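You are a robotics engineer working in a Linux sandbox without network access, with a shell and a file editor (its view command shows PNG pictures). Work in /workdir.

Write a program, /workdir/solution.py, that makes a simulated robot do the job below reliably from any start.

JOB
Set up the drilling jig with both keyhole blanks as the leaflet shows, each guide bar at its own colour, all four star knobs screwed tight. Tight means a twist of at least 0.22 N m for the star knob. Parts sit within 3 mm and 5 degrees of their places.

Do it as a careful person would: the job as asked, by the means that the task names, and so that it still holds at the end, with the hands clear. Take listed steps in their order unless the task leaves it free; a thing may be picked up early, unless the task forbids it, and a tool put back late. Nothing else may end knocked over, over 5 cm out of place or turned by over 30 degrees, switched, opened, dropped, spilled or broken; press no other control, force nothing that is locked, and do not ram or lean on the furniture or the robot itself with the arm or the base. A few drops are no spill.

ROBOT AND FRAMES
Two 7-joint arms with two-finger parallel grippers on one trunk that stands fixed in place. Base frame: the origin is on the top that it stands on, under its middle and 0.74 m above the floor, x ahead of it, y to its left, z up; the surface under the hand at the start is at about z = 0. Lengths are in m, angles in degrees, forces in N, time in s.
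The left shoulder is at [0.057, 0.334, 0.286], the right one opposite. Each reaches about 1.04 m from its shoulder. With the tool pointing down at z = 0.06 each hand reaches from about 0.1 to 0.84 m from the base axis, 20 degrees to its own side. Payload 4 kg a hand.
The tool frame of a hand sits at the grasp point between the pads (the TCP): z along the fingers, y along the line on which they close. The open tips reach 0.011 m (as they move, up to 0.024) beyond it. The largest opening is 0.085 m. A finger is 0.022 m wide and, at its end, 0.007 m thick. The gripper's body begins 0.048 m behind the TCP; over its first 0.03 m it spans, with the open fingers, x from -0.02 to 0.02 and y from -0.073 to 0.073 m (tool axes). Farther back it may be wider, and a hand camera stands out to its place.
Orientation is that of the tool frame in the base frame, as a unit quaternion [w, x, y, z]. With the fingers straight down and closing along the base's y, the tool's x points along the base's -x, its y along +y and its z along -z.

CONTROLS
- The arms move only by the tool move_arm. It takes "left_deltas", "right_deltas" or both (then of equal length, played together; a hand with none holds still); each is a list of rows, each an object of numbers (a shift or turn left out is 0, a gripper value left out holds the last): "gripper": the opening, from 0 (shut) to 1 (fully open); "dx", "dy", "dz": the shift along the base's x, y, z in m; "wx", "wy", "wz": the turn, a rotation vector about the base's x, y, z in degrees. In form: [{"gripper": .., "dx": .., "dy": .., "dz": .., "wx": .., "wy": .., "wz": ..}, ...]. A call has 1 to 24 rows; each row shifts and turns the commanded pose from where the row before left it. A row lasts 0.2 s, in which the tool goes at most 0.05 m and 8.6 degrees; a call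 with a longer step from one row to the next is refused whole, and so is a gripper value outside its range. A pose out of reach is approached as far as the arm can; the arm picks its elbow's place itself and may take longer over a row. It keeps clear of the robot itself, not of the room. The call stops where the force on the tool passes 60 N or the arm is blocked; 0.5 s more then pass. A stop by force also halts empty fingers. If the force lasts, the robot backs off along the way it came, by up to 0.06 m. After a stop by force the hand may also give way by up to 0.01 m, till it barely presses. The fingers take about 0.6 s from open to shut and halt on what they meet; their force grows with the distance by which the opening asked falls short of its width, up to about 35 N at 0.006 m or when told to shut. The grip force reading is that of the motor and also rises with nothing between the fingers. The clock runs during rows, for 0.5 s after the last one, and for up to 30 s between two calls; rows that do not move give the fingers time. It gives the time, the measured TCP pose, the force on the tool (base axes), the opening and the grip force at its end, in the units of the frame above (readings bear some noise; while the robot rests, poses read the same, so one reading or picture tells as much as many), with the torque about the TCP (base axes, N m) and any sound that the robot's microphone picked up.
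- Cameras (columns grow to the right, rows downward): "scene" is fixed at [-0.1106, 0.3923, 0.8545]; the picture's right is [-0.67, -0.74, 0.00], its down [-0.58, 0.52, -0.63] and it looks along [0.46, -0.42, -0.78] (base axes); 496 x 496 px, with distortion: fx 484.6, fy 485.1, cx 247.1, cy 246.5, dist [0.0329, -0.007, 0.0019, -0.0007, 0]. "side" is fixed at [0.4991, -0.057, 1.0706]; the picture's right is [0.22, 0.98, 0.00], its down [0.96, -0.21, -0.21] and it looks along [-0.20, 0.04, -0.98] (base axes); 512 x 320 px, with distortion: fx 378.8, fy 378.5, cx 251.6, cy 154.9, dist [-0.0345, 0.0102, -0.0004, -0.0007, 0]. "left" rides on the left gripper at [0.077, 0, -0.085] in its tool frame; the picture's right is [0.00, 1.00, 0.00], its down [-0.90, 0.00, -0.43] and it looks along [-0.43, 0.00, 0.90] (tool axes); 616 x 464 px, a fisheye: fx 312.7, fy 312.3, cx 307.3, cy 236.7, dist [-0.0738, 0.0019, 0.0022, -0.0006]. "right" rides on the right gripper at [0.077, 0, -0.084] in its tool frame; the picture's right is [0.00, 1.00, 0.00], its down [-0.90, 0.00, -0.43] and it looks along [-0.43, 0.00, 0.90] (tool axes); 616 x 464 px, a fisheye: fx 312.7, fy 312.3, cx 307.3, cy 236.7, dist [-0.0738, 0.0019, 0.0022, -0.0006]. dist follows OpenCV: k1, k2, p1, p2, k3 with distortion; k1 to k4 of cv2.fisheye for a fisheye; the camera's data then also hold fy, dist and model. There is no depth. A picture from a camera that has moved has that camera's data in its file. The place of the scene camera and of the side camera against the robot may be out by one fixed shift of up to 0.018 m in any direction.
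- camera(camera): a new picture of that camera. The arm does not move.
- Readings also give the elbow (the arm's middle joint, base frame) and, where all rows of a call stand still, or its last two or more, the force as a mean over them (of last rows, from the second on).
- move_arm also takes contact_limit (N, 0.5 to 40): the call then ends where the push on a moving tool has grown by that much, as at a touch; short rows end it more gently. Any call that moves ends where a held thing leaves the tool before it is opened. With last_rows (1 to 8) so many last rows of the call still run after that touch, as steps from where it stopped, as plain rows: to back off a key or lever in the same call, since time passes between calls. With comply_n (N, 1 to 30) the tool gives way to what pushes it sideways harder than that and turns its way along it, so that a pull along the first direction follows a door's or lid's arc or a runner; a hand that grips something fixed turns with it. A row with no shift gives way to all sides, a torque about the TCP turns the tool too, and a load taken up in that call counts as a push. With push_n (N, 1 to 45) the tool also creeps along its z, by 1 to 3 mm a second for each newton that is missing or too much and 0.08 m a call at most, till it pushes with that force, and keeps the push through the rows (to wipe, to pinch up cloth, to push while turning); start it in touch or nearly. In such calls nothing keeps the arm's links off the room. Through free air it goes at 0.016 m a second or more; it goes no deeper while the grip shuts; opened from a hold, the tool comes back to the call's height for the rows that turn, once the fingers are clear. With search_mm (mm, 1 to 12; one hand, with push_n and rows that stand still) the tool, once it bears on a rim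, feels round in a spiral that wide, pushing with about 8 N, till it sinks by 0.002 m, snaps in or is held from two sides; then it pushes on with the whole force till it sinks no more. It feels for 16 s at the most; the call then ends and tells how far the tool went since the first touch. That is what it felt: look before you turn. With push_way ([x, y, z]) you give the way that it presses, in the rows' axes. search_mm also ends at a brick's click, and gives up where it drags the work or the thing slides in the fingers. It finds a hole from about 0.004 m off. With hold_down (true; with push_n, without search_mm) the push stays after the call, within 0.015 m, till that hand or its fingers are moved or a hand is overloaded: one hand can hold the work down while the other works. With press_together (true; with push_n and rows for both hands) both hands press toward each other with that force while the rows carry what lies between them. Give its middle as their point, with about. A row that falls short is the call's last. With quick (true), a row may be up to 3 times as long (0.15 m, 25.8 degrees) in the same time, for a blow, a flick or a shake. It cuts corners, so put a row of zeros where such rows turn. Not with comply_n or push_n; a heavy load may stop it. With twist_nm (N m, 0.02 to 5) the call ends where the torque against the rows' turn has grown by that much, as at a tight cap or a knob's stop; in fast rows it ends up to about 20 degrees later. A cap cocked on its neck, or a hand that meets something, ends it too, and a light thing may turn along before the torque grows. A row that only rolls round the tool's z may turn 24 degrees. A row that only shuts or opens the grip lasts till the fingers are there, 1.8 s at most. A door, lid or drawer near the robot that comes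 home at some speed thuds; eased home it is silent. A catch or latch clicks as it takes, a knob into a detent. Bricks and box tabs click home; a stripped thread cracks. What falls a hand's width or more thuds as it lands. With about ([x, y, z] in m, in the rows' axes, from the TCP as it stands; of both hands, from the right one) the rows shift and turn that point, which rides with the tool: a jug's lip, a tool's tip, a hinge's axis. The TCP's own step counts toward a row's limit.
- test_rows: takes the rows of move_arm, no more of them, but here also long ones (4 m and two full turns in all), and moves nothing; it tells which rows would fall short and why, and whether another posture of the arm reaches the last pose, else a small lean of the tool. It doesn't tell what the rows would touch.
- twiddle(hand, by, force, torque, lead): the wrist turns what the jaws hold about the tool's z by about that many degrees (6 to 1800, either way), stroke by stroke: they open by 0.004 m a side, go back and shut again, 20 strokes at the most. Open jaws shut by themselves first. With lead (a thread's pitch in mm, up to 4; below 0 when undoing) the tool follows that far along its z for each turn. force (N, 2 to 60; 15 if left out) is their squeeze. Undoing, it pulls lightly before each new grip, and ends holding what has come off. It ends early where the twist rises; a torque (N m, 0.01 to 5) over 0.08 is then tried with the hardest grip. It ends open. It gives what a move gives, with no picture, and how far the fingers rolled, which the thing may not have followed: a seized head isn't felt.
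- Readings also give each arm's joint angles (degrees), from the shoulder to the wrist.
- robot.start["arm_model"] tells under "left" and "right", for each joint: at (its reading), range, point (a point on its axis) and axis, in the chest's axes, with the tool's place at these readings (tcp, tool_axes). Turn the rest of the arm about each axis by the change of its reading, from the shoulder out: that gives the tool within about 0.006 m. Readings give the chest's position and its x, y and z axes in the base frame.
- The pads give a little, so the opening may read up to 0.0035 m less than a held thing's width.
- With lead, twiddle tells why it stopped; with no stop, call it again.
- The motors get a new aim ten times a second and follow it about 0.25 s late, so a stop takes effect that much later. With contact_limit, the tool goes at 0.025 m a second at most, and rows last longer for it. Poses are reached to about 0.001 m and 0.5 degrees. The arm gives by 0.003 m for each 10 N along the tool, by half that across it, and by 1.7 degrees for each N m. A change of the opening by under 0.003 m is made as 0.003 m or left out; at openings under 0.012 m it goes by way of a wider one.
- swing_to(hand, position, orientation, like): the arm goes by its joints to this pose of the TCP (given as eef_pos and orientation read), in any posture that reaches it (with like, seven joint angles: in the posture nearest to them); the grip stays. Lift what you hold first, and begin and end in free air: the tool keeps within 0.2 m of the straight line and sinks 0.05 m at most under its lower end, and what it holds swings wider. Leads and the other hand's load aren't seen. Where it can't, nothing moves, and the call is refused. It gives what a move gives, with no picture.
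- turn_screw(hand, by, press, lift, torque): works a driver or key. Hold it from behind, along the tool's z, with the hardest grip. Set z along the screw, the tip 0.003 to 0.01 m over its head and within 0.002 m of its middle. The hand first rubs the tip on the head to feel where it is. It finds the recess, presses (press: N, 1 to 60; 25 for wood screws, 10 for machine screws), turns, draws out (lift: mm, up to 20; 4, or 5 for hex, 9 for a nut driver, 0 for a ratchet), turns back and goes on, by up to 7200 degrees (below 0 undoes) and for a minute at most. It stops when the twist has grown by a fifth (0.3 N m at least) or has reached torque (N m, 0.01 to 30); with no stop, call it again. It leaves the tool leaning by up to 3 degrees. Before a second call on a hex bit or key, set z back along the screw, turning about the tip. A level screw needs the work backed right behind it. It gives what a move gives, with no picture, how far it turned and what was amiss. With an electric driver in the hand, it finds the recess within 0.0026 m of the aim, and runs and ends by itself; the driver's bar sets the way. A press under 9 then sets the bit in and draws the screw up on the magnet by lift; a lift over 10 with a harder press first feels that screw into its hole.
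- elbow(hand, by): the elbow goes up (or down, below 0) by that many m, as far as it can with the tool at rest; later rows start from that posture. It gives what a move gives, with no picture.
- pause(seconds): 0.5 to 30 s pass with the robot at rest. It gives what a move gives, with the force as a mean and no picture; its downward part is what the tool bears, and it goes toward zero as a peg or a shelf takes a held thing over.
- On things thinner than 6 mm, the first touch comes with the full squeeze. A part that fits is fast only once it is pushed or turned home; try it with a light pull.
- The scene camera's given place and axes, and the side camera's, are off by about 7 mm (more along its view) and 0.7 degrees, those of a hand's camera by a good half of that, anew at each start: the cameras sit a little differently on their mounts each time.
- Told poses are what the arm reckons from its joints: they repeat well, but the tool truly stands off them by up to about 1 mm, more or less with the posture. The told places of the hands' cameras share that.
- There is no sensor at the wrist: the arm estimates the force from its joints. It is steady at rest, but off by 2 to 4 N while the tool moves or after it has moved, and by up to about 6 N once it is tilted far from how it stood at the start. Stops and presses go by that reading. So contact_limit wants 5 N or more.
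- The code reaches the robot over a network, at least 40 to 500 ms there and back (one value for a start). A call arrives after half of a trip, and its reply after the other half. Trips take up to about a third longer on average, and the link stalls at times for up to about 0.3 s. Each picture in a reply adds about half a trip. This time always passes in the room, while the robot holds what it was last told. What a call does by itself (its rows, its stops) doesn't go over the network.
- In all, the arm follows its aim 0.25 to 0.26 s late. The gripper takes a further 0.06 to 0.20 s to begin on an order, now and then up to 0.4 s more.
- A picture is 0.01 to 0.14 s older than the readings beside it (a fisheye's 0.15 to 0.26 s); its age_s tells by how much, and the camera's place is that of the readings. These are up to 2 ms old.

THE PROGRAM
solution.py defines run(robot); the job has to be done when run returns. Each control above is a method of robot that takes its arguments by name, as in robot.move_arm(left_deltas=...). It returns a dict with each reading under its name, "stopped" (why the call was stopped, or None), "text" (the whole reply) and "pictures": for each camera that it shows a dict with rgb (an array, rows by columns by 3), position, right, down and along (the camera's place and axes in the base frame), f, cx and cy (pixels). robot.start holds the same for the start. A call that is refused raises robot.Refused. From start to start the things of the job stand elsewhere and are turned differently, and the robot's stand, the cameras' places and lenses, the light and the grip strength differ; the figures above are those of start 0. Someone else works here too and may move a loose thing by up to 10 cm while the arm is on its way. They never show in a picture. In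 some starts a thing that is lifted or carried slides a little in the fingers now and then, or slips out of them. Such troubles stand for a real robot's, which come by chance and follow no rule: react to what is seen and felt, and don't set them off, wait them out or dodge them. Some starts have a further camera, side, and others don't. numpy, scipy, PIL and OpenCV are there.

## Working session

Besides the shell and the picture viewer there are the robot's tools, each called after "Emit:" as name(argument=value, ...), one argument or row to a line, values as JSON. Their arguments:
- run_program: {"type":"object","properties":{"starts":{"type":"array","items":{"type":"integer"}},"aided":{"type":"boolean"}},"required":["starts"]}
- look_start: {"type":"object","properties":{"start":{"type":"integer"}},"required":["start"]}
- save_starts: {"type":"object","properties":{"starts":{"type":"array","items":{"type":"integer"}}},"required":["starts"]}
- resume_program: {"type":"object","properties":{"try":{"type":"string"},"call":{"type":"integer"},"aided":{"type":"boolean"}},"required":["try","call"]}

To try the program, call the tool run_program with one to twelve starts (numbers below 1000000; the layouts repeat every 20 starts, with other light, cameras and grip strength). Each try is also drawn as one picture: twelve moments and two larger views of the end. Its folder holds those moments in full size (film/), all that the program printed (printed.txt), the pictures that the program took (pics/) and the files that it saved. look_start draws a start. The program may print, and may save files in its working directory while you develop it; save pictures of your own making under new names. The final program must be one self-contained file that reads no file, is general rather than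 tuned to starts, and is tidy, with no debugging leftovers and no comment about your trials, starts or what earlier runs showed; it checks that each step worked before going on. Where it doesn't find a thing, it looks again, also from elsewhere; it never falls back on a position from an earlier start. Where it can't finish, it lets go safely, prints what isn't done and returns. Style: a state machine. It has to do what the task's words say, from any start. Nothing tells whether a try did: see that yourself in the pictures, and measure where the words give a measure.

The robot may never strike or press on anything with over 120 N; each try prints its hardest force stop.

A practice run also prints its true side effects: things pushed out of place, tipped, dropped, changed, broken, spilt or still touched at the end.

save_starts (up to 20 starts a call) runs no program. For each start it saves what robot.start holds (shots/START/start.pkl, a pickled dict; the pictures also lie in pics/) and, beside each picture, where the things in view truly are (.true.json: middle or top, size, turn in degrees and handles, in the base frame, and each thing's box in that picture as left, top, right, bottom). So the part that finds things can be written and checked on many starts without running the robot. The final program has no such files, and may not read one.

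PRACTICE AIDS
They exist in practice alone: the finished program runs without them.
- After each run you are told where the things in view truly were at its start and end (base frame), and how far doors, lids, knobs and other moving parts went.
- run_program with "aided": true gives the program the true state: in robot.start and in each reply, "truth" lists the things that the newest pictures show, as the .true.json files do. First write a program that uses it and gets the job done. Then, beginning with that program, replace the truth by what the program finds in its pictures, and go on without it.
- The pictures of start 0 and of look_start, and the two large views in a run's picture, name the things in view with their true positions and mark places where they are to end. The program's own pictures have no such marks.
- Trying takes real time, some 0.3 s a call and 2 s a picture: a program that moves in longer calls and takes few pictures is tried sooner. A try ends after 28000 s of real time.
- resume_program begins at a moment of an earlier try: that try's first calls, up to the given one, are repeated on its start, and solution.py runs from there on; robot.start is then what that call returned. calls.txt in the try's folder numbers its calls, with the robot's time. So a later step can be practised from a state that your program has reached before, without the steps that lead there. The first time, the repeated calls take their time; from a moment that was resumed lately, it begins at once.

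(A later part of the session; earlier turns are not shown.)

```bash
cd /workdir && cat src/7*
```

```text
# ---------------------------------------------------------------- how parts are gripped

Grip = namedtuple("Grip", "tool width gap cost")            # tool: in the part's frame; gap: the room beside each pad
Plan = namedtuple("Plan", "cost arm grip source goal")      # source, goal: the part's pose when taken and when let go
Sighting = namedtuple("Sighting", "pose clutter neighbours")
HOVER = shift(z=0.05)
HALF_FINGER = 11 * MM
SMALL_GRIPS = {PIN: (8, 18), BUSH: (16, 10), KNOB: (30, 9.5)}       # width, and how far down the fingers go
HEADS = {PIN: 24, BUSH: 11.5, KNOB: 12}     # the length of the end by which each may be held
FIRST_TURN = 150 * DEG      # a knob is turned this far before the fingers first let go of it


def pinch(place, yaw, pitch, width, depth, slide=0.0):
    """The tool pose with the pads on both sides of `place` and their lowest corners `depth` below it."""
    T = tool_pose((0, 0, 0), yaw, pitch)
    side = 1 if pitch >= 0 else -1
    corner = T[:3, :3] @ [side * HALF_FINGER, 0, tip_reach(width)]
    lead = side * HALF_FINGER * max(0.0, 1 - abs(pitch) / (45 * DEG)) + slide
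    T[:3, 3] = place - depth * UP - lead * np.array([np.cos(yaw), np.sin(yaw), 0]) - corner
    return T


def upright_grips(kind):
    """Grips from above."""
    pitches, slides, gap = (0, 10, -10, 20, -20, 30, -30), (0,), 3.5
    if kind is BLANK:       # one finger goes into the keyhole, the other on the sloping outer edge
        spots = [(-4.2, side * 27.5, side * 5 + flip, 0) for side in (1, -1) for flip in (0, 180)]
        width, depth, gap, pitches = 36.0, 5.5, 4.2, pitches[:3]
    elif kind in SMALL_GRIPS:
        spots, (width, depth) = [(0, 0, 0, 0)], SMALL_GRIPS[kind]
        slides = (0,) if kind is PIN else (0, 4, -4, 7, -7)
    else:
        spots = [(0, side * y, yaw, (y / 30) ** 2) for y in (0, 22, 28, 40, 55) for side in (1, -1) for yaw in (90, -90)]
        width, depth = np.ptp(kind.outline[:, 0]), 8.0
    return [Grip(pinch(np.array([x * MM, y * MM, kind.height]), yaw * DEG, pitch * DEG, width * MM, depth * MM, slide * MM),
                 width * MM, gap * MM, cost + abs(pitch) / 7 + abs(slide) / 3)
            for (x, y, yaw, cost), pitch, slide in itertools.product(spots, pitches, slides)]


def toppled_grips(kind, how):
    """Grips on a small part that isn't upright; the leaning ones let the hand give it a quarter turn."""
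    rest = resting(kind, TILTS[kind][how])
    width = np.ptp(apply(rest, RIMS[kind])[..., 1]) + 0.5 * MM
    axis = apply(rest, np.outer(kind.height - np.arange(0, HEADS[kind], 0.5) * MM, UP))
    place, grips = axis.mean(axis=0), []
    for yaw, pitch, slide in itertools.product((0, 180), (0, 16, -16, 23, -23, 30, -30, 35, -45, -55), range(-10, 11, 2)):
        T = pinch(place, yaw * DEG, pitch * DEG, width, min(place[2] - 1.4 * MM, 9 * MM), slide * MM)
        across, _, along = apply(inverse(T), axis).T
        covered = 0.5 * MM * (np.minimum(tip_reach(width) - along, HALF_FINGER - np.abs(across)) > MM).sum()
        if covered >= 4.5 * MM:
            grips.append(Grip(inverse(rest) @ T, width, 4 * MM, abs(pitch) / 20 + abs(slide) / 10 + penalty(covered, 0.012, 0)))
    return grips


def twins(kind, T, period):
    """The poses in which the part looks as it does at T, when it may be turned by `period` about its axis."""
    ends = [T, T @ shift(z=kind.height) @ turn(x=np.pi)] if kind is PIN else [T]
    return [end @ turn(z=yaw) for end in ends for yaw in np.arange(0, 2 * np.pi - 1e-6, period or 15 * DEG)]


def holds_on(kind, T):
    """The ways to take the part at T, as (its pose, a grip)."""
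    how = attitude(T)
    if kind not in RIMS:
        return [(T, grip) for grip in upright_grips(kind)]
    sources = [twin for twin in twins(kind, T, 2 * np.pi if how == LYING else kind.period) if attitude(twin) == how]
    return list(itertools.product(sources, upright_grips(kind) if how == UPRIGHT else toppled_grips(kind, how)))


def stance_cost(cell, arm, T, opening, boxes, clutter):
    """How cramped the hand is when it grips or lets go at T."""
    def terms():
        yield IMPOSSIBLE * (T[2, 2] > -0.25)
        fingers, body = apply(T, finger_points(round(opening, 4), 3 * MM)), apply(T, BODY_POINTS)
        yield penalty(fingers[:, 2].min(), 2 * MM, MM) + penalty(body[:, 2].min(), 15 * MM, 8 * MM)
        yield cell.reach_cost(arm, T)
        if clutter:
            yield sum(penalty(gap, 7 * MM, 0.5 * MM) for gap in clutter.distances(fingers))
            yield penalty(min(clutter.distances(body)), 15 * MM, 4 * MM)
        yield sum(penalty(gap, 7 * MM, 0.5 * MM) for gap in distances(fingers, boxes, 0.01))
        yield cell.body_cost(T, boxes) + penalty(body[:, 2].min() - LOW_THINGS * (clutter is None), 15 * MM, 4 * MM)
        yield cell.body_cost(HOVER @ T, boxes) + IMPOSSIBLE * (cell.reach_cost(arm, HOVER @ T) >= IMPOSSIBLE)

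    for cost in itertools.accumulate(terms()):
        if cost >= IMPOSSIBLE:
            break
    return cost


def best_plan(cell, sighting, holds, goals, clutter=None, screwing=False, short=0.0):
    """The cheapest arm, hold and goal, or None.

    `clutter` is what stands round the goals; the hand needs room only down to `short` above them.
    """
    boxes, known = cell.obstacles(), {}
    best = Plan(IMPOSSIBLE, None, None, None, None)

    def setting_cost(arm, grip, goal, roll):
        T = shift(z=short) @ goal @ grip.tool
        key = (arm.name, *np.round(T[:3].ravel(), 3))
        if key not in known:
            cost = stance_cost(cell, arm, T, grip.width + 5 * MM, boxes, clutter)
            known[key] = cost, arm.posture(T).joints[6] if cost < IMPOSSIBLE else 0.0
        cost, new_roll = known[key]
        return cost + 0.15 * abs(new_roll - roll) + screwing * 2 * abs(new_roll + arm.sense * FIRST_TURN / 2)

    picks = [(grip.cost + cell.change_cost(arm, source @ grip.tool), arm, source, grip)
             for arm in cell.arms if arm.calibrated for source, grip in holds]
    for cost, arm, source, grip in sorted(picks, key=lambda pick: pick[0]):
        if cost >= best.cost:
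            break
        T = source @ grip.tool
        cost += stance_cost(cell, arm, T, grip.width + 2 * grip.gap, boxes + sighting.neighbours, sighting.clutter)
        cost += 4 * sum(np.allclose(T, failed, atol=0.1) and apart(T, failed) < 5 * MM for failed in cell.failed_grips)
        if cost < best.cost:
            roll = arm.posture(T).joints[6]
            for goal in goals:
                total = cost + setting_cost(arm, grip, goal, roll)
                if total < best.cost:
                    best = Plan(total, arm, grip, source, goal)
    return best if best.arm else None


def seating_plan(cell, kind, sighting, seat):
    """A plan that takes the part straight to its seat, or None."""
    holds = holds_on(kind, sighting.pose)
    if kind is KNOB:        # it must be turned about the tool's own axis
        holds = [(source, grip) for source, grip in holds if attitude(source) == UPRIGHT and grip.cost == 0]
        return best_plan(cell, sighting, holds, twins(kind, seat, 0), screwing=True)
    short = 4 * MM if attitude(sighting.pose) == LYING else 0.0     # the fingertips push it the rest of the way
    return best_plan(cell, sighting, holds, twins(kind, seat, kind.period), short=short)


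def touching_plan(cell, place):
    """The best arm, and its tool's pose, for putting the shut fingertips on a place given in the plate's frame."""
    boxes, options = cell.obstacles(), []
    for arm, yaw, pitch in itertools.product(cell.arms, np.arange(0, 360, 30) * DEG, np.array([0, 8, -8, 18, -18]) * DEG):
        T = tool_pose((0, 0, 0), heading(arm.aim) + yaw, pitch)
        T[:3, 3] = apply(arm.plate, place) - T[:3, :3] @ [np.sign(pitch) * HALF_FINGER, 0, tip_reach(0.0)]
        options.append((abs(pitch) / (4 * DEG) + cell.change_cost(arm, T) + (yaw > 0), arm, T))
    best = IMPOSSIBLE, None, None
    for cost, arm, T in sorted(options, key=lambda option: option[0]):
        if cost < best[0]:
            best = min(best, (cost + stance_cost(cell, arm, T, 0.0, boxes, None), arm, T), key=lambda option: option[0])
    if best[1] is None:
        raise Setback("no hand can feel for the part")
    return best[1:]


def free_spots(cell, kind, seat, floor):
    """Places on the bare table with room for the part and the hand, the handiest first."""
    area, radius = WORK_AREA.at(cell.plate), np.linalg.norm(kind.outline, axis=1).max() * MM
    ranked, spots = [], []
    for place in floor.grid.points(0.0)[::10, ::10].reshape(-1, 1, 3):
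        room = floor.distances(place)[0] - radius
        if room > 0.03 and area.distance(place)[0] < -0.05:
            hand = tool_pose(place[0] + 0.04 * UP, 0)
            slack = min(arm.posture(hand).slack for arm in cell.arms)
            ranked.append((-30 * min(room, 0.08) - 10 * min(slack, 0.05) + 5 * apart(hand, seat), pose(place[0])))
    for _, T in sorted(ranked, key=lambda spot: spot[0]):
        if len(spots) < 5 and all(apart(T, other) > 0.05 for other in spots):
            spots.append(T)
    return spots


def relay_plan(cell, kind, sighting, seat, floor):
    """A plan that sets the part down on free table, more nearly upright if need be, from where it can go on."""
    rests = [resting(kind, tilt) for tilt in TILTS[kind]] if kind in RIMS else [np.eye(4)]

    def poses_at(spot, how):
        return [spot @ turn(z=yaw) @ rests[how] for yaw in np.arange(0, 360, 30) * DEG]

    def goes_on(spot, T):
        there = Sighting(T, floor, [])
        return seating_plan(cell, kind, there, seat) or (
            attitude(T) != UPRIGHT and best_plan(cell, there, holds_on(kind, T), poses_at(spot, attitude(T) - 1), floor))

    now, spots = attitude(sighting.pose), free_spots(cell, kind, seat, floor)
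    for how, spot in itertools.product(range(max(now - 1, UPRIGHT), now + 1), spots):
        goals = poses_at(spot, how)
        while plan := best_plan(cell, sighting, holds_on(kind, sighting.pose), goals, floor):
            if goes_on(spot, plan.goal):
                return plan
            goals = [T for T in goals if np.linalg.norm(rotation_between(T, plan.goal)) > 40 * DEG]
    return None
```

```bash
cd /workdir && cat src/8*
```

```text
# ---------------------------------------------------------------- the job

# seat: the part's final pose in the plate's frame.  entry: how far above it the part first meets the jig.
# caught: below this height it is guided and needs no more searching.
Step = namedtuple("Step", "kind seat entry caught")


def steps(kind, places, z, entry, caught):
    return [Step(kind, shift(x * MM, y * MM, z * MM), entry * MM, caught * MM) for x, y in places]


LAYER, BAR_TOP, BUSH_SINK = 9.7, 57.0, 9.5
PIN_TOP = PIN_FOOT + PIN.height / MM
LEAFLET_STEPS = (
    steps(PIN, PIN_HOLES, PIN_FOOT, PLATE_TOP - PIN_FOOT, 8)
    + steps(STRIP, [(x, 0) for x in ROW.values()], PLATE_TOP, STUD_TOP - PLATE_TOP, 3)
    + [step for z in PLATE_TOP + LAYER * np.array([1, 2]) for step in steps(BLANK, [(1.0, 0)], z, PIN_TOP - z, 2)]
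    + [step for colour, x in ROW.items() for step in steps(BARS[colour], [(x, 0)], BAR_TOP - 29, STUD_TOP - BAR_TOP + 29, 3)]
    + steps(BUSH, [(x, side * BUSH_Y[colour]) for colour, x in ROW.items() for side in (1, -1)],
            BAR_TOP - BUSH_SINK, BUSH_SINK, 6)
    + steps(KNOB, STUDS, BAR_TOP, STUD_TOP - BAR_TOP, 9))

SURVEY_PLACES = [(x, y) for y in (0.33, 0.1, -0.15, -0.4) for x in (-0.15, 0.15)]
IN_HAND = np.array([2 * MM, 0.4 * MM, 1 * MM, 0.005, 0.02, 0.005])      # how freely a held thing is fitted, tool axes
SLIDES = 0.0, 6 * MM, -6 * MM       # along the pads, from where it is sought
PLATE_PLAY = np.array([0.8 * MM, 0.8 * MM, 0.4 * MM, 0.001, 0.001, 0.004])
PUSH_FITS = 25, 45      # N, for pins and bushes
THREAD_PITCH = 1.25     # mm
TIGHT = 0.45            # N m, twice what the job asks for
MOST_SETBACKS = 14      # for one part

Lead = namedtuple("Lead", "kind place")     # something worth a close look


class State(Enum):
    CALIBRATE = auto()
    SURVEY = auto()
    NEXT_STEP = auto()
    FIND = auto()
    STUDY = auto()
    PLAN = auto()
    MAKE_ROOM = auto()
    PICK = auto()
    LINE_UP = auto()
    SEAT = auto()
    SCREW = auto()
    SET_DOWN = auto()
    LET_GO = auto()
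    CHECK = auto()
    RECOVER = auto()
    FINISH = auto()
    STOPPED = auto()


class Job:
    """The state machine: each state is a method that gives the next state."""

    def __init__(self, robot):
        self.robot, self.cell = robot, Cell(robot)
        self.todo = list(LEAFLET_STEPS)
        self.album, self.leads = [], {}     # the pictures of the last survey; for each kind, where to look
        self.dismissed = []     # places at which the part that is sought has proved not to be
        self.picture = self.sighting = self.plan_made = None
        self.block = None       # the pose of the pins' block
        self.in_block = False   # the part is a pin that stands in that block
        self.held = None        # the pose of the part in the tool's frame
        self.home = None        # the tool's pose with that part seated
        self.relaying = False   # the part is on its way to the table, not to the jig
        self.unchecked = False  # a part has been let go on the jig, but not yet judged
        self.mishap = False     # something has been lost from the fingers, so parts may lie anyhow
        self.setbacks = self.surveys = 0

    def run(self, state=State.CALIBRATE):
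        while state is not State.STOPPED:
            try:
                state = getattr(self, state.name.lower())()
            except Setback as setback:
                print(f"{state.name}: {setback}")
                state = State.RECOVER
            checkpoint(self, state)  # DEV

    @property
    def step(self):
        return self.todo[0]

    @property
    def arm(self):
        return self.cell.arm

    def screens(self):
        """What hides the table, or shows colours that are not those of loose parts."""
        return self.cell.furniture() + placed(self.cell.jig, self.cell.plate)

    def ground(self):
        """The screens, and what else a small part is known to be able to lie on."""
        return self.screens() + (placed(PIN_BLOCK.solids, self.block) if self.step.kind is PIN and self.block is not None else [])

    # ------------------------------------------------------------ getting to know the table

    def calibrate(self):
        """Find the plate, then learn above it how each hand's camera sits."""
        cell, pictures = self.cell, self.robot.start["pictures"]
        if not any(arm.calibrated for arm in cell.arms):
            if self.setbacks:
                for arm in cell.arms:
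                    arm.glide(shift(z=0.015) @ arm.aim @ turn(z=-arm.sense * np.sign(arm.joints[6]) * 50 * DEG))
                pictures = {name: self.robot.camera(camera=name)["pictures"][name] for name in pictures}
            found = [hit for data in pictures.values() for hit in spot_plate(Picture(data), Grid((0.3, 0), 0.8, 4 * MM))]
            if not found:
                raise Setback("the plate isn't in sight")
            cell.plate = max(found, key=lambda hit: hit[0])[1]
        for arm in cell.arms:
            if not arm.calibrated:
                self.album += cell.calibrate(arm)
        return State.SURVEY

    def lookouts(self, near):
        """Places from above which the table can be seen, the nearest first; they differ in each survey."""
        places = [np.r_[place + self.cell.random.normal(0, 0.04 * min(self.surveys, 2), 2), 0] for place in SURVEY_PLACES]
        return sorted(apply(self.cell.plate, places), key=lambda place: np.linalg.norm(place - near))

    def survey(self):
        """Look over the whole table from high up."""
        cell = self.cell
        if self.surveys:
            self.album = []
        for place in self.lookouts(self.arm.shoulder):
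            try:
                self.album.append(cell.view(place, 0.38))
            except Setback as setback:
                print("survey:", setback)
        cell.leaflets = cell.leaflets or find_leaflets(self.album, cell.plate, cell.furniture())
        self.leads, self.dismissed, self.surveys = {}, [], self.surveys + 1
        return State.FIND if self.surveys > 1 else State.NEXT_STEP

    def surveyed(self, kind):
        """Where the survey shows something like this kind, the likeliest first."""
        area, spacing = WORK_AREA.at(self.cell.plate), 0.02 if kind in RIMS else 0.035
        hits = [(score, T) for picture in self.album
                for score, T in spot(kind, picture, Grid(picture.eye, 0.3, (1.5 if kind is PIN else 2.5) * MM), self.screens(), 0.45)
                if area.distance(T[None, :3, 3])[0] < 0]
        ranked = sorted(((score + 0.02 * sum(apart(T, other) < spacing for _, other in hits)
                          - max(0.0, apart(T, self.cell.plate) - 0.4), T) for score, T in hits), key=lambda hit: -hit[0])
        kept = []
        for _, T in ranked:
            if all(apart(T, other) > spacing for other in kept):
                kept.append(T)
        return [Lead(kind, T[:3, 3]) for T in kept[:7]]

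    def leads_to(self, kind):
        if kind not in self.leads:
            sought = [kind] if kind is not PIN else [PIN_BLOCK, PIN] if self.surveys > 1 else [PIN_BLOCK]
            self.leads[kind] = [lead for each in sought for lead in self.surveyed(each)]
        return self.leads[kind]

    def strike_off(self, sought, T):
        """Forget the leads that point to the thing at T."""
        leads, within = self.leads_to(self.step.kind), np.inf if sought is PIN_BLOCK else 0.02
        leads[:] = [lead for lead in leads if lead.kind is not sought or apart(pose(lead.place), T) > within]

    def expect(self, place):
        """Look for the part near this place next; a stray pin waits until those in the block are out of the way."""
        kind = self.step.kind
        leads = self.leads_to(kind)
        leads.insert(sum(lead.kind is PIN_BLOCK for lead in leads), Lead(kind, place * [1, 1, 0]))
        self.dismissed = []

    # ------------------------------------------------------------ finding one part

    def next_step(self):
        self.setbacks, self.dismissed, self.cell.failed_grips = 0, [], []
        if not self.todo:
            return State.FINISH
        note(f"== {len(LEAFLET_STEPS) - len(self.todo)} {self.step.kind.name} call {self.robot.n}")  # DEV
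        return State.FIND

    def is_new(self, kind, T):
        return all(apart(pose(middle_of(kind, T)), pose(place)) > 0.01 for place in self.dismissed)

    def find(self):
        """Look closely at the likeliest place for the next part."""
        kind, cell = self.step.kind, self.cell
        leads = self.leads_to(kind)
        if self.setbacks > MOST_SETBACKS:
            return State.FINISH
        if not leads:
            print(f"no {kind.name} is known of; looking over the table again")
            self.setbacks += 3
            return State.SURVEY
        sought, place = lead = leads.pop(0)
        self.picture = cell.view(place, 0.2 if sought in RIMS else 0.23)
        seen = examine(sought, self.picture, place, self.ground() if sought is PIN else self.screens())
        T = next((T for T in seen if sought is PIN_BLOCK or self.is_new(sought, T)), None)
        if T is not None:
            leads.insert(0, lead)
            self.strike_off(sought, pose(middle_of(sought, T)))
            leads.insert(0, Lead(sought, middle_of(sought, T)))
        if T is None or apart(pose(leads[0].place), pose(place)) > 0.035:
            self.dismissed += [place] * (sought is not PIN_BLOCK)
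            return State.FIND
        self.in_block, cell.pins = sought is PIN_BLOCK, []
        if self.in_block:
            self.block, pins = T, find_pins(self.picture, T)
            fresh = [pin for pin in pins if self.is_new(PIN, pin)]
            if not fresh:
                leads.pop(0)
                return State.FIND
            T = fresh[self.setbacks // 2 % len(fresh)]
            cell.pins = [box.at(other) for other in pins if other is not T for box in PIN.solids]
        self.behold(T)
        doubtful = sought in RIMS and (self.mishap or self.setbacks or attitude(T) != UPRIGHT or level_of(kind, T) > 2 * MM)
        return State.STUDY if doubtful else State.PLAN

    def behold(self, T):
        """Note where the part is, and what the last close picture shows round it."""
        kind, middle = self.step.kind, middle_of(self.step.kind, T)
        knobs = [other for other in examine(KNOB, self.picture, middle, self.screens(), 0.1)
                 if apart(pose(middle_of(KNOB, other)), pose(middle)) > 0.015]
        level = level_of(kind, T) if kind in RIMS and not self.in_block else 0.0
        clutter = clutter_round(self.picture, middle, self.screens() + placed(kind.solids, T), level)
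        self.sighting = Sighting(T, clutter, [box.at(other) for other in knobs for box in KNOB.solids])

    def study(self):
        """Look at a small part from two more sides, to tell which way up it is and what it lies on."""
        kind, cell, T = self.step.kind, self.cell, self.sighting.pose
        middle, rims, pictures = middle_of(kind, T), apply(T, RIMS[kind]).reshape(-1, 3), [self.picture]
        toward = np.arctan2(*(cell.plate[:3, 3] - middle)[1::-1])
        for bearing in toward + np.array([-45, 45, 135, -135, 0, 90, -90]) * DEG:
            if len(pictures) < 3:
                try:
                    picture = cell.view(apply(planar(*middle[:2], bearing), [0.085, 0, 0]), 0.2)
                    pictures += [picture] * bool(picture.shows(rims, cell.furniture()).mean() > 0.95)
                except Setback as setback:
                    print("looking from another side:", setback)
        fit = locate(kind, pictures, middle, self.ground())
        note(f"   studied {len(pictures)} {mm(middle_of(kind, fit.pose))} tilt {np.arccos(np.clip(fit.pose[2, 2], -1, 1)) / DEG:.0f} level {level_of(kind, fit.pose) * 1e3:.1f} {fit.score:.2f}")  # DEV
        if fit.score < LEAST_FIT[kind] - 0.06:
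            self.dismissed.append(middle)
            raise Setback(f"that is no {kind.name}, or it has been moved")
        self.behold(fit.pose)
        return State.PLAN

    def plan(self):
        self.plan_made = seating_plan(self.cell, self.step.kind, self.sighting, self.cell.plate @ self.step.seat)
        self.relaying = self.plan_made is None
        return State.MAKE_ROOM if self.relaying else State.PICK

    def make_room(self):
        """No hand can take the part straight to its seat: find free table on which to put it for a better grip."""
        kind, seat, T = self.step.kind, self.cell.plate @ self.step.seat, self.sighting.pose
        if best_plan(self.cell, self.sighting, holds_on(kind, T), [T], self.sighting.clutter):
            for place in self.lookouts(T[:3, 3])[:5]:
                floor = not_bare(self.cell.view(place, 0.38), self.screens())
                self.plan_made = relay_plan(self.cell, kind, self.sighting, seat, floor)
                if self.plan_made:
                    self.setbacks += 1
                    return State.PICK
        leads = self.leads_to(kind)
        leads[:] = leads[1:] + leads[:1]
        self.dismissed += [middle_of(kind, T)] * (len(leads) > 1)
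        raise Setback(f"no hand can take the {kind.name} from where it is")

    # ------------------------------------------------------------ moving one part

    def pick(self):
        """Measure the part again from just above, go down round it, shut the fingers and lift it."""
        (kind, _, entry, _), cell, (_, arm, grip, T, _) = self.step, self.cell, self.plan_made
        p = self.plan_made; note(f"   plan {arm.name} cost {p.cost:.1f} grip {show(grip.tool @ POINTING_DOWN)}" + f" relay to {show(p.goal)}" * self.relaying)  # DEV
        cell.failed_grips.append(T @ grip.tool)
        cell.travel(arm, HOVER @ T @ grip.tool, opening=grip.width + 2 * grip.gap)
        picture = cell.look()
        if self.in_block:
            fit = measure(PIN_BLOCK, picture, self.block, 3 * MM, cell.pins + placed(PIN.solids, T))
            fit = fit._replace(pose=fit.pose @ inverse(self.block) @ T)
        elif kind in RIMS:
            fit = settle(kind, [picture], T)
        else:
            fit = measure(kind, picture, T, 4 * MM, self.screens())
        note(f"   again {show(inverse(T) @ fit.pose)} {fit.score:.2f} {fit.count}")  # DEV
        spin = rotation_between(T, fit.pose)[2] * bool(kind.period or attitude(T) == LYING)
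        if fit.score < 0.5 or apart(fit.pose, T) > 4.5 * MM or abs(spin) > 15 * DEG:
            raise Setback(f"the {kind.name} isn't where it was")
        T = pose(np.r_[fit.pose[:2, 3], T[2, 3]], (turn(z=spin) @ T)[:3, :3])
        arm.glide(shift(z=0.035) @ T @ grip.tool)
        if arm.move(T @ grip.tool, 5 * MM, contact_limit=7) and (arm.T - T @ grip.tool)[2, 3] > 2 * MM:
            raise Setback("the fingers met something")
        tool = arm.T
        arm.grip(0.0)
        note(f"   gripped {arm.opening * 1e3:.1f} off {show(inverse(T @ grip.tool) @ tool)}")  # DEV
        if not self.holding():
            self.dismissed += [middle_of(kind, T)] * (arm.opening < 2 * MM)
            raise Setback(f"the fingers didn't close on the {kind.name}")
        slip = inverse(tool) @ T @ grip.tool        # the pads put right all but what lies in their plane
        self.held = shift(slip[0, 3], 0, slip[2, 3]) @ turn(y=rotation_between(np.eye(4), slip)[1]) @ inverse(grip.tool)
        self.plan_made = self.plan_made._replace(source=T)
        self.strike_off(kind, pose(middle_of(kind, T)))
        arm.rise(max(0.03, entry + 0.01))
        self.confirm_hold()
        return State.SET_DOWN if self.relaying else State.LINE_UP

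    def holding(self):
        return -4.5 * MM < self.arm.opening - self.plan_made.grip.width < 2.5 * MM

    def confirm_hold(self):
        if not self.holding():
            raise Setback(f"the {self.step.kind.name} has left the fingers")

    def load(self):
        return placed(self.step.kind.solids, self.held)

    def line_up(self):
        """Carry the part over its seat, and measure it and the plate in one picture."""
        (kind, _, entry, _), arm, cell = self.step, self.arm, self.cell
        seat = inverse(cell.plate) @ self.plan_made.goal
        cell.travel(arm, shift(z=entry + 0.015) @ arm.plate @ seat @ inverse(self.held), self.load())
        picture, T = cell.look(), arm.T @ self.held
        self.confirm_hold()
        plate = picture.fit(PLATE.edges, arm.plate, PLATE_PLAY, (4, 3, 2), placed(cell.jig[1:], arm.plate) + placed(kind.solids, T))
        note(f"   at seat {mm((plate.pose @ seat - arm.plate @ seat)[:3, 3])} {plate.score:.2f} {plate.count} open {arm.opening * 1e3:.1f} call {self.robot.n}")  # DEV
        if kind not in RIMS:        # it may have slid in the fingers
            fits = [picture.fit(kind.edges, arm.T @ shift(x) @ self.held, IN_HAND, (6, 4, 2), frame=arm.T) for x in SLIDES]
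            part = max(fits, key=lambda fit: fit.score + 0.05 * (fit is fits[0]))
            note(f"   held {show(inverse(arm.T) @ part.pose @ inverse(self.held))} {' '.join(f'{f.score:.2f}' for f in fits)} {part.count}")  # DEV
            if part.score > 0.6:
                self.held = inverse(arm.T) @ part.pose
        seen = plate.pose if plate.score > 0.8 else arm.plate
        self.home = planar(*seen[:2, 3], heading(seen)) @ seat @ inverse(self.held)
        return State.SEAT

    def height(self):
        return self.arm.T[2, 3] - self.home[2, 3]

    def seat(self):
        """Lower the part; wherever it is held up, feel round for the way on."""
        (kind, _, entry, caught), arm = self.step, self.arm
        arm.glide(shift(z=entry + 7 * MM) @ self.home)
        for searches in range(4):
            arm.lower(self.home[2, 3] - 3 * MM, 8)
            note(f"   down {show(arm.T @ inverse(self.home)).split(']')[1]}] {mm((arm.T - self.home)[:3, 3])} F {arm.force}")  # DEV
            self.confirm_hold()
            if self.height() < caught:
                return State.SCREW if kind is KNOB else State.LET_GO
            if searches < 3:
                arm.press(12, search_mm=4)
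                note(f"   searched {show(arm.T @ inverse(self.home)).split(']')[1]}] {mm((arm.T - self.home)[:3, 3])} F {arm.force}")  # DEV
        raise Setback(f"the {kind.name} doesn't go home")

    def screw(self):
        """Start the thread, try it with a light pull, then screw the knob down."""
        arm = self.arm
        arm.follow([arm.aim @ turn(z=angle) for angle in np.linspace(0, FIRST_TURN, 11)[1:]], push_n=6)
        before = self.height()
        note(f"   turned {mm((arm.T - self.home)[:3, 3])} q7 {arm.joints[6] / DEG:.0f}")  # DEV
        arm.move(shift(z=8 * MM) @ arm.aim, MM, contact_limit=12)
        arm.forget_aim()
        note(f"   pulled {mm((arm.T - self.home)[:3, 3])}")  # DEV
        self.confirm_hold()
        if self.height() > before + 3 * MM:
            raise Setback("the thread hasn't caught")
        self.held = None
        for _ in range(8):
            try:
                reply = arm.call("twiddle", hand=arm.name, by=1800, force=25, torque=TIGHT, lead=THREAD_PITCH)
                note(f"   twiddle {mm((arm.T - self.home)[:3, 3])} {reply['fingers rolled']} {reply['stopped']}")  # DEV
                arm.forget_aim()
                arm.shut = False
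                if "torque asked for" in str(reply["stopped"]):
                    return State.LET_GO
            except Setback as setback:
                print("screwing:", setback)
        self.setbacks = MOST_SETBACKS
        raise Setback("the knob doesn't get tight")

    def set_down(self):
        """Put the part on the table, or back where it was."""
        arm, goal = self.arm, self.plan_made.goal
        T = goal @ inverse(self.held)
        self.cell.travel(arm, shift(z=0.035) @ T, self.load())
        self.confirm_hold()
        arm.lower(T[2, 3] - 8 * MM, 6)
        note(f"   set down {mm((arm.T - T)[:3, 3])}")  # DEV
        if self.in_block and (arm.T - T)[2, 3] > 8 * MM:
            arm.press(10, search_mm=4)
        self.expect(middle_of(self.step.kind, goal))
        return State.LET_GO

    def release(self):
        if self.arm.shut:
            self.arm.grip(max(self.arm.opening, self.plan_made.grip.width) + 5 * MM)
        self.held = None

    def let_go(self):
        self.unchecked = not self.relaying
        self.release()
        self.arm.rise(0.035 if self.step.kind in RIMS else 0.05)
        return State.FIND if self.relaying else State.CHECK

    def check(self):
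        """Small parts are felt for, large ones looked at; one that lies askew is taken up again."""
        (kind, seat, *_), cell = self.step, self.cell
        if kind in RIMS:
            above, self.unchecked = self.feel_top(), False
            if not -2.5 * MM < above < 1.8 * MM:
                self.setbacks += MOST_SETBACKS * (kind is KNOB and above > 0)       # a knob on its thread must not be pulled at
                self.lose(apply(cell.plate, seat[:3, 3]))
                raise Setback(f"the {kind.name} isn't in its place")
        else:
            allowed = min(2.0 + 0.3 * self.setbacks, 2.8) * MM
            fit, off = self.see_seated(cell.look())
            if off > allowed:
                fit, off = self.see_seated(cell.view(apply(cell.plate, seat[:3, 3]), 0.24))
            self.unchecked = False
            if off == np.inf or off > allowed and self.setbacks > MOST_SETBACKS:
                raise Setback(f"the {kind.name} isn't in its place")
            if off > allowed:
                print(f"the {kind.name} lies {off / MM:.1f} mm off its place")
                self.sighting, self.setbacks = Sighting(fit.pose, None, []), self.setbacks + 1
                return State.PLAN
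        cell.jig = cell.jig + placed(kind.solids, seat)
        self.todo.pop(0)
        return State.NEXT_STEP

    def see_seated(self, picture):
        """The pose of a large part near its seat, and how far off it is; infinitely far if it isn't seen."""
        kind, T = self.step.kind, self.arm.plate @ self.step.seat
        fit = measure(kind, picture, T, 5 * MM, placed(STUD_SOLIDS, self.arm.plate))
        note(f"   check {show(inverse(T) @ fit.pose)} {fit.score:.2f} {fit.count}")  # DEV
        off = max(apart(fit.pose, T), abs((fit.pose - T)[2, 3]) - MM, 0.04 * abs(rotation_between(T, fit.pose)[2]))
        return fit, off if fit.score > 0.5 else np.inf

    def feel_top(self):
        """Put the shut fingertips on the part and press it home if need be; gives how much too high it stands."""
        kind, seat, *_ = self.step
        arm, T = touching_plan(self.cell, apply(seat, kind.height * UP))
        self.cell.travel(arm, shift(z=0.017) @ T, opening=0.0)
        met = arm.lower(T[2, 3] - 4 * MM, 6)
        for force in PUSH_FITS if met and kind is not KNOB else ():
            if (arm.T - T)[2, 3] > MM:
                note(f"   high {(arm.T - T)[2, 3] * 1e3:.1f}")  # DEV
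                arm.press(force)
        above = (arm.T - T)[2, 3]
        note(f"   felt {above * 1e3:.1f} {met}")  # DEV
        arm.rise(0.025)
        return above

    # ------------------------------------------------------------ trouble and the end

    def lose(self, place):
        self.mishap = True
        self.expect(place)

    def recover(self):
        """Get the hand clear, then go on from what it holds, or look for the part again."""
        arm, self.setbacks = self.arm, self.setbacks + 1
        if self.setbacks > (MOST_SETBACKS + 4 if self.surveys else 4):
            return State.FINISH
        if arm is None:
            return State.CALIBRATE
        note(f"   recover call {self.robot.n} at {show(arm.T @ POINTING_DOWN)} open {arm.opening * 1e3:.1f}")  # DEV
        arm.forget_aim()
        low = arm.T[2, 3] < 0.14
        if self.held is not None:
            place = middle_of(self.step.kind, arm.T @ self.held)
            stuck = self.holding() and low and arm.move(HOVER @ arm.aim, 0.01, contact_limit=30)
            if not stuck and self.holding():
                if self.relaying or self.setbacks % 3 == 0 or self.setbacks > MOST_SETBACKS:
                    self.relaying, self.plan_made = True, self.plan_made._replace(goal=self.plan_made.source)
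                    return State.SET_DOWN
                return State.LINE_UP
            self.lose(place)
        self.release()
        if low:
            arm.move(HOVER @ arm.aim, 0.01, contact_limit=30)
        return State.CHECK if self.unchecked else State.FIND if self.surveys else State.CALIBRATE

    def finish(self):
        """Let go of anything still held, say what isn't done, and take the hands out of the way."""
        if self.todo:
            print("Not done:", ", ".join(step.kind.name for step in self.todo))
        actions = [self.put_down] * (self.held is not None)
        for action in actions + [partial(self.cell.park, arm) for arm in self.cell.arms if self.arm]:
            try:
                action()
            except Setback as setback:
                print("finishing:", setback)
        return State.STOPPED

    def put_down(self):
        self.arm.lower(0.02, 6)
        self.let_go()


def run(robot):
    Job(robot).run()
```

```bash
cd /workdir && cat dev/dry.py dev/devhead.py dev/devtail.py dev/sub.py dev/nv dev/mock.py; cat dev/t31.py
```

```text
import sys;sys.path.insert(0,'dev')
from mock import *
def layout(i):
    T=truth.things(i); by=lambda n:[t for t in T if t['name']==n]
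    b=min(by('keyhole blank'),key=lambda t:t['centre'][1]); yaw=(b['yaw']+90)*DEG
    plate=planar(*b['centre'][:2],yaw)@shift(0.0135,-0.193)
    def P(t): return planar(*t['centre'][:2],(t['yaw']+90)*DEG,t['foot_top_z'][0] if not t['tilt'] else 0)
    parts={PIN:[P(t) for t in by('locating pin')],STRIP:[P(t) for t in by('backing strip')],BLANK:[P(t) for t in by('keyhole blank')],
      BARS['red']:[P(t) for t in by('red guide bar')],BARS['blue']:[P(t) for t in by('blue guide bar')],
      BUSH:[P(t)@resting(BUSH,90 if t['tilt'] else 0) for t in by('drill bush')]}
    rg=np.random.default_rng(i)
    parts[KNOB]=[plate@planar(x*MM,y*MM,rg.uniform(0,1)) for x,y in [(185,220),(180,-170),(225,-290),(100,330)]]
    return plate,parts
def dry(i):
    c=mock_cell(i); plate,parts=layout(i); c.plate=plate
    for a in c.arms: a.plate=plate
    out=[]; t0=time.time()
    def attempt(name,f):
        t=time.time(); n=c.robot.calls
        try: r=f()
        except Setback as e: out.append(f'{name} FAILED {e};'); return None
        if time.time()-t>8: out.append(f'{name} slow {time.time()-t:.0f};')
        return r or True
    for a in c.arms:
        toward = unit(np.r_[(a.shoulder - plate[:3, 3])[:2], 0])
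        places = [np.r_[plate[:2, 3], 0.19] + toward * d for d in (0, 0.03, -0.03, 0.06, -0.06, 0.09, 0.12, 0.15)]
        places = [p for p in places if a.posture(tool_pose(p, 0)).slack > 0.03]
        attempt('cal'+a.name,lambda:c.travel(a,tool_pose(places[0],a.bearing(tool_pose(places[0],0))+np.pi-a.sense*125*DEG),opening=0.085))
    for p in sorted(apply(plate,[np.r_[p,0] for p in SURVEY_PLACES]),key=lambda p:np.linalg.norm(p-c.arm.shoulder)):
        attempt(f'survey{mm(apply(inverse(plate),p)[:2])}',lambda:c.view(p,0.38))
    c.leaflets=[Box.span((0,335),e,(-150,0)).at(plate@shift(x)@LEAFLET_LEAN) for x,e in ((0.226,(-250,220)),(0.212,(-934,-500)))]
    for n,s in enumerate(LEAFLET_STEPS):
        T=parts[s.kind].pop(0); name=f'{n}{s.kind.name.split()[-1]}'
        c.pins=[b.at(o) for o in parts[PIN] for b in PIN.solids]
        attempt(name+' view',lambda:c.view(T[:3,3]*[1,1,0],0.2 if s.kind.period<2 else 0.23))
        t=time.time(); p=seating_plan(c,s.kind,Sighting(T,None,[]),plate@s.seat)
        if time.time()-t>10: out.append(f'{name} plan slow {time.time()-t:.0f};')
        if p is None: out.append(f'{name} NO PLAN;')
        else:
            a=p.arm; G=p.source@p.grip.tool
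            if p.cost>9: out.append(f'{name} cost {p.cost:.0f};')
            if attempt(name+' hover',lambda:c.travel(a,HOVER@G,opening=p.grip.width+2*p.grip.gap)):
                a.glide(G,opening=p.grip.width); a.rise(0.03); H=p.goal@p.grip.tool
                if attempt(name+' carry',lambda:c.travel(a,shift(z=s.entry+0.015)@H,placed(s.kind.solids,inverse(p.grip.tool)))):
                    a.glide(H); a.rise(0.035)
        c.jig=c.jig+placed(s.kind.solids,s.seat)
    for a in c.arms: attempt('park',lambda:c.park(a))
    print(i,f'{time.time()-t0:.0f}s calls {c.robot.calls}',*out,flush=True)
if __name__=='__main__':
    for i in map(int,sys.argv[1:]): dry(i)


# DEVTOOLS
import pickle, time, os
LOG = []
def note(*a): print(*a)
def quiet():
    global note, print
    import builtins
    f = open('notes.txt', 'w')
    def note(*a): builtins.print(*a, file=f, flush=True)
    def print(*a, **k): builtins.print(*a, **k) if k else note(*a)
def mm(v): return '[' + ' '.join(f'{x * 1e3:.1f}' for x in np.ravel(v)) + ']'
def show(T): return mm(T[:3, 3]) + '[' + ' '.join(f'{x / DEG:.1f}' for x in rotation_between(np.eye(4), T)) + ']'
class Logged:
    def __init__(s, robot):
        s.r = robot; s.start = robot.start; s.Refused = robot.Refused; s.n = 0; s.f = open('log.txt', 'w')
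    def __getattr__(s, name):
        def call(**k):
            s.n += 1
            d = {a: (f"{len(v)}rows " + ' '.join(f"{q}={sum(r.get(q, 0) for r in v) * (1e3 if q[0] == 'd' else 1):.1f}" for q in ROW_KEYS) + f" g={v[0].get('gripper')}" if a.endswith('deltas') else np.round(v, 3).tolist() if isinstance(v, (list, float)) else v) for a, v in k.items()}
            try: r = getattr(s.r, name)(**k)
            except s.Refused as e:
                print(s.n, name, d, 'REFUSED', e, file=s.f, flush=True); raise
            h = k.get('hand') or k.get('camera') or ('left' if 'left_deltas' in k else 'right' if 'right_deltas' in k else getattr(s, '__dict__').get('h', 'left')); s.h = h
            if name not in ('pause', 'camera') and h + '_eef_pos' in r:
                extra = ' | '.join(l for l in r['text'].split('\n') if not l.split(':')[0].strip() in r and l.strip())
                print(s.n, f"t={r['clock']}", name, d, '->', mm(r[h + '_eef_pos']), 'F', r[h + '_wrist_force'], 'M', r[h + '_ft_torque'], 'open', r[h + '_opening'], 'q', r[h + '_joint angles'], extra, file=s.f, flush=True)
            elif name == 'camera': print(s.n, 'camera', h, file=s.f, flush=True)
            return r
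        return call

def checkpoint(job, state):
    if state in (State.NEXT_STEP,) or SAVE_ALL:
        r = job.robot
        job.robot = job.cell.robot = None
        for a in job.cell.arms: a.robot = None
        album = job.album
        for p in album: p._classes = None
        try:
            s = job.sighting; job.sighting = None
            d = dict(n=r.n, state=state.name, todo=len(job.todo), plate=job.cell.plate, leaflets=[(b.T, b.half) for b in job.cell.leaflets],
                     arms={a.name: dict(mount=a.mount, grey=a.grey, plate=a.plate, parked=a.parked, calibrated=a.calibrated) for a in job.cell.arms},
                     arm=job.cell.arm.name, mount={a.name: a.mount for a in job.cell.arms}, grey={a.name: a.grey for a in job.cell.arms})
            pickle.dump(d, open('cal.pkl', 'wb')); pickle.dump(d, open(f'ck{len(LEAFLET_STEPS) - len(job.todo):02d}.pkl', 'wb'))
        finally:
            job.robot = job.cell.robot = r; job.sighting = s
            for a in job.cell.arms: a.robot = r
SAVE_ALL = False

def run(robot):
    t0 = time.process_time()
    robot = Logged(robot); quiet()
    job = Job(robot)
    if RESUME:
        d = pickle.loads(RESUME); c = job.cell
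        robot.n = d['n']; c.plate, c.leaflets = d['plate'], [Box(*b) for b in d['leaflets']]
        for a in c.arms:
            a.__dict__.update(d['arms'][a.name])
            if a.name == d['arm']: c.arm = a
        while len(job.todo) > d['todo']:
            s = job.todo.pop(0); c.jig = c.jig + placed(s.kind.solids, s.seat)
        job.run(State.SURVEY)
    else:
        job.run()
    import builtins; builtins.print('left', len(job.todo), 'cpu', round(time.process_time() - t0))
def sub(f,a,b,n=1):
    import glob
    f=glob.glob('/workdir/src/'+f+'*')[0] if '/' not in f else f
    s=open(f).read(); assert s.count(a)>=1,(f,a); assert n==0 or s.count(a)==1,('many',f,a); open(f,'w').write(s.replace(a,b))
#!/bin/bash
# nv RUN : only the unusual lines, by step
grep -vE "^   (pin block|plan|again|gripped|at seat|down|backing|keyhole|red g|blue g|drill|star|searched|check|felt|turned|pulled|twiddle|high|set down)" runs/$1/notes.txt | grep -v camera: | paste -sd'|' | sed 's/== /\n/g' | grep -E "\|.+\|" | cut -c1-${2:-700}
import sys;sys.path.insert(0,'dev')
from lib import *
class Mock:
    class Refused(Exception): pass
    def __init__(s,i):
        s.start=start(i); s.cell=None; s.calls=0; s.q={}
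    def out(s,arm,T,q,g=None):
        x,y,z,w=Rotation.from_matrix(T[:3,:3]).as_quat(); n=arm.name; s.calls+=1
        r={n+'_eef_pos':T[:3,3].tolist(),n+'_orientation':[w,x,y,z],n+'_joint angles':(q/DEG).tolist(),'stopped':None}
        if g is not None: r[n+'_opening']=g*0.085
        return r
    def arm(s,n): return [a for a in s.cell.arms if a.name==n][0]
    def swing_to(s,hand,position,orientation,like):
        a=s.arm(hand); w,*v=orientation
        return s.out(a,pose(position,Rotation.from_quat(v+[w]).as_matrix()),np.array(like)*DEG)
    def move_arm(s,**k):
        n='left' if 'left_deltas' in k else 'right'; a=s.arm(n); T=a.T; g=None
        for r in k[n+'_deltas']:
            T=pose(T[:3,3]+[r['dx'],r['dy'],r['dz']],(turn(r['wx']*DEG,r['wy']*DEG,r['wz']*DEG)@T)[:3,:3]); g=r.get('gripper',g)
        return s.out(a,T,a.joints+wrap(a.posture(T).joints-a.joints),g)
def mock_cell(i,run=None,plate=None):
    m=Mock(i); c=Cell(m); m.cell=c; c.look=lambda: None
    if run:
        d=pickle.load(open(f'runs/{run}/cal.pkl','rb')); c.plate=d['plate']; c.found=[Box(*b) for b in d['leaflets']]
    for a in c.arms: a.calibrated=True; a.plate=c.plate
    return c
# small-part search on the overhead pictures of whole runs
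import sys;sys.path.insert(0,'dev')
from t28 import *
for run in sys.argv[1:]:
    i=int(run.split('start')[1]); tr=[np.array(t['centre']) for t in truth.things(i%20) if t['name']=='drill bush']
    cal=pickle.load(open(f'runs/{run}/cal.pkl','rb')); out=[]
    jig=PLATE.solids+STUD_SOLIDS
    for s in LEAFLET_STEPS[:12]: jig=jig+placed(s.kind.solids,s.seat)
    S=TRUNK+[Box(*b) for b in cal['leaflets']]+placed(jig,cal['plate'])
    for f in sorted(glob.glob(f'runs/{run}/pics/*_*t.png')):
        if '/000_' in f: continue
        d=json.load(open(f[:-4]+'.json'))
        if not(0.197<d['position'][2]<0.203 and d['along'][2]<-0.9): continue
        p=pic(run,os.path.basename(f)[:-4]); place=p.eye*[1,1,0]
        for kind in (BUSH,KNOB):
            for sc,T in spot(kind,p,Grid(place,0.17,MM),S,LEAST_PATCH[kind])[:8]:
                fit=locate(kind,[p],T[:3,3],S); m=middle_of(kind,fit.pose)
                out.append((kind.name[-4:],round(sc,2),round(fit.score,2),round(tilt(fit.pose)),round(level_of(kind,fit.pose)*1e3),m,np.linalg.norm(m[:2]-place[:2])))
    for kn in ('bush','knob'):
        groups=[]
        for o in out:
            if o[0]==kn:
                g=next((g for g in groups if np.linalg.norm(g[0][5][:2]-o[5][:2])<0.012),None)
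                g.append(o) if g else groups.append([o])
        print(run[-2:],kn,' | '.join(f"({g[0][5][0]*1e3:.0f},{g[0][5][1]*1e3:.0f}) "+' '.join(f"{o[2]:.2f}"+(f"t{o[3]}" if o[3] else '')+(f"l{o[4]}" if o[4] else '')+'c'*bool(o[6]<0.03) for o in sorted(g,key=lambda o:o[6])[:3]) for g in groups),flush=True)
```

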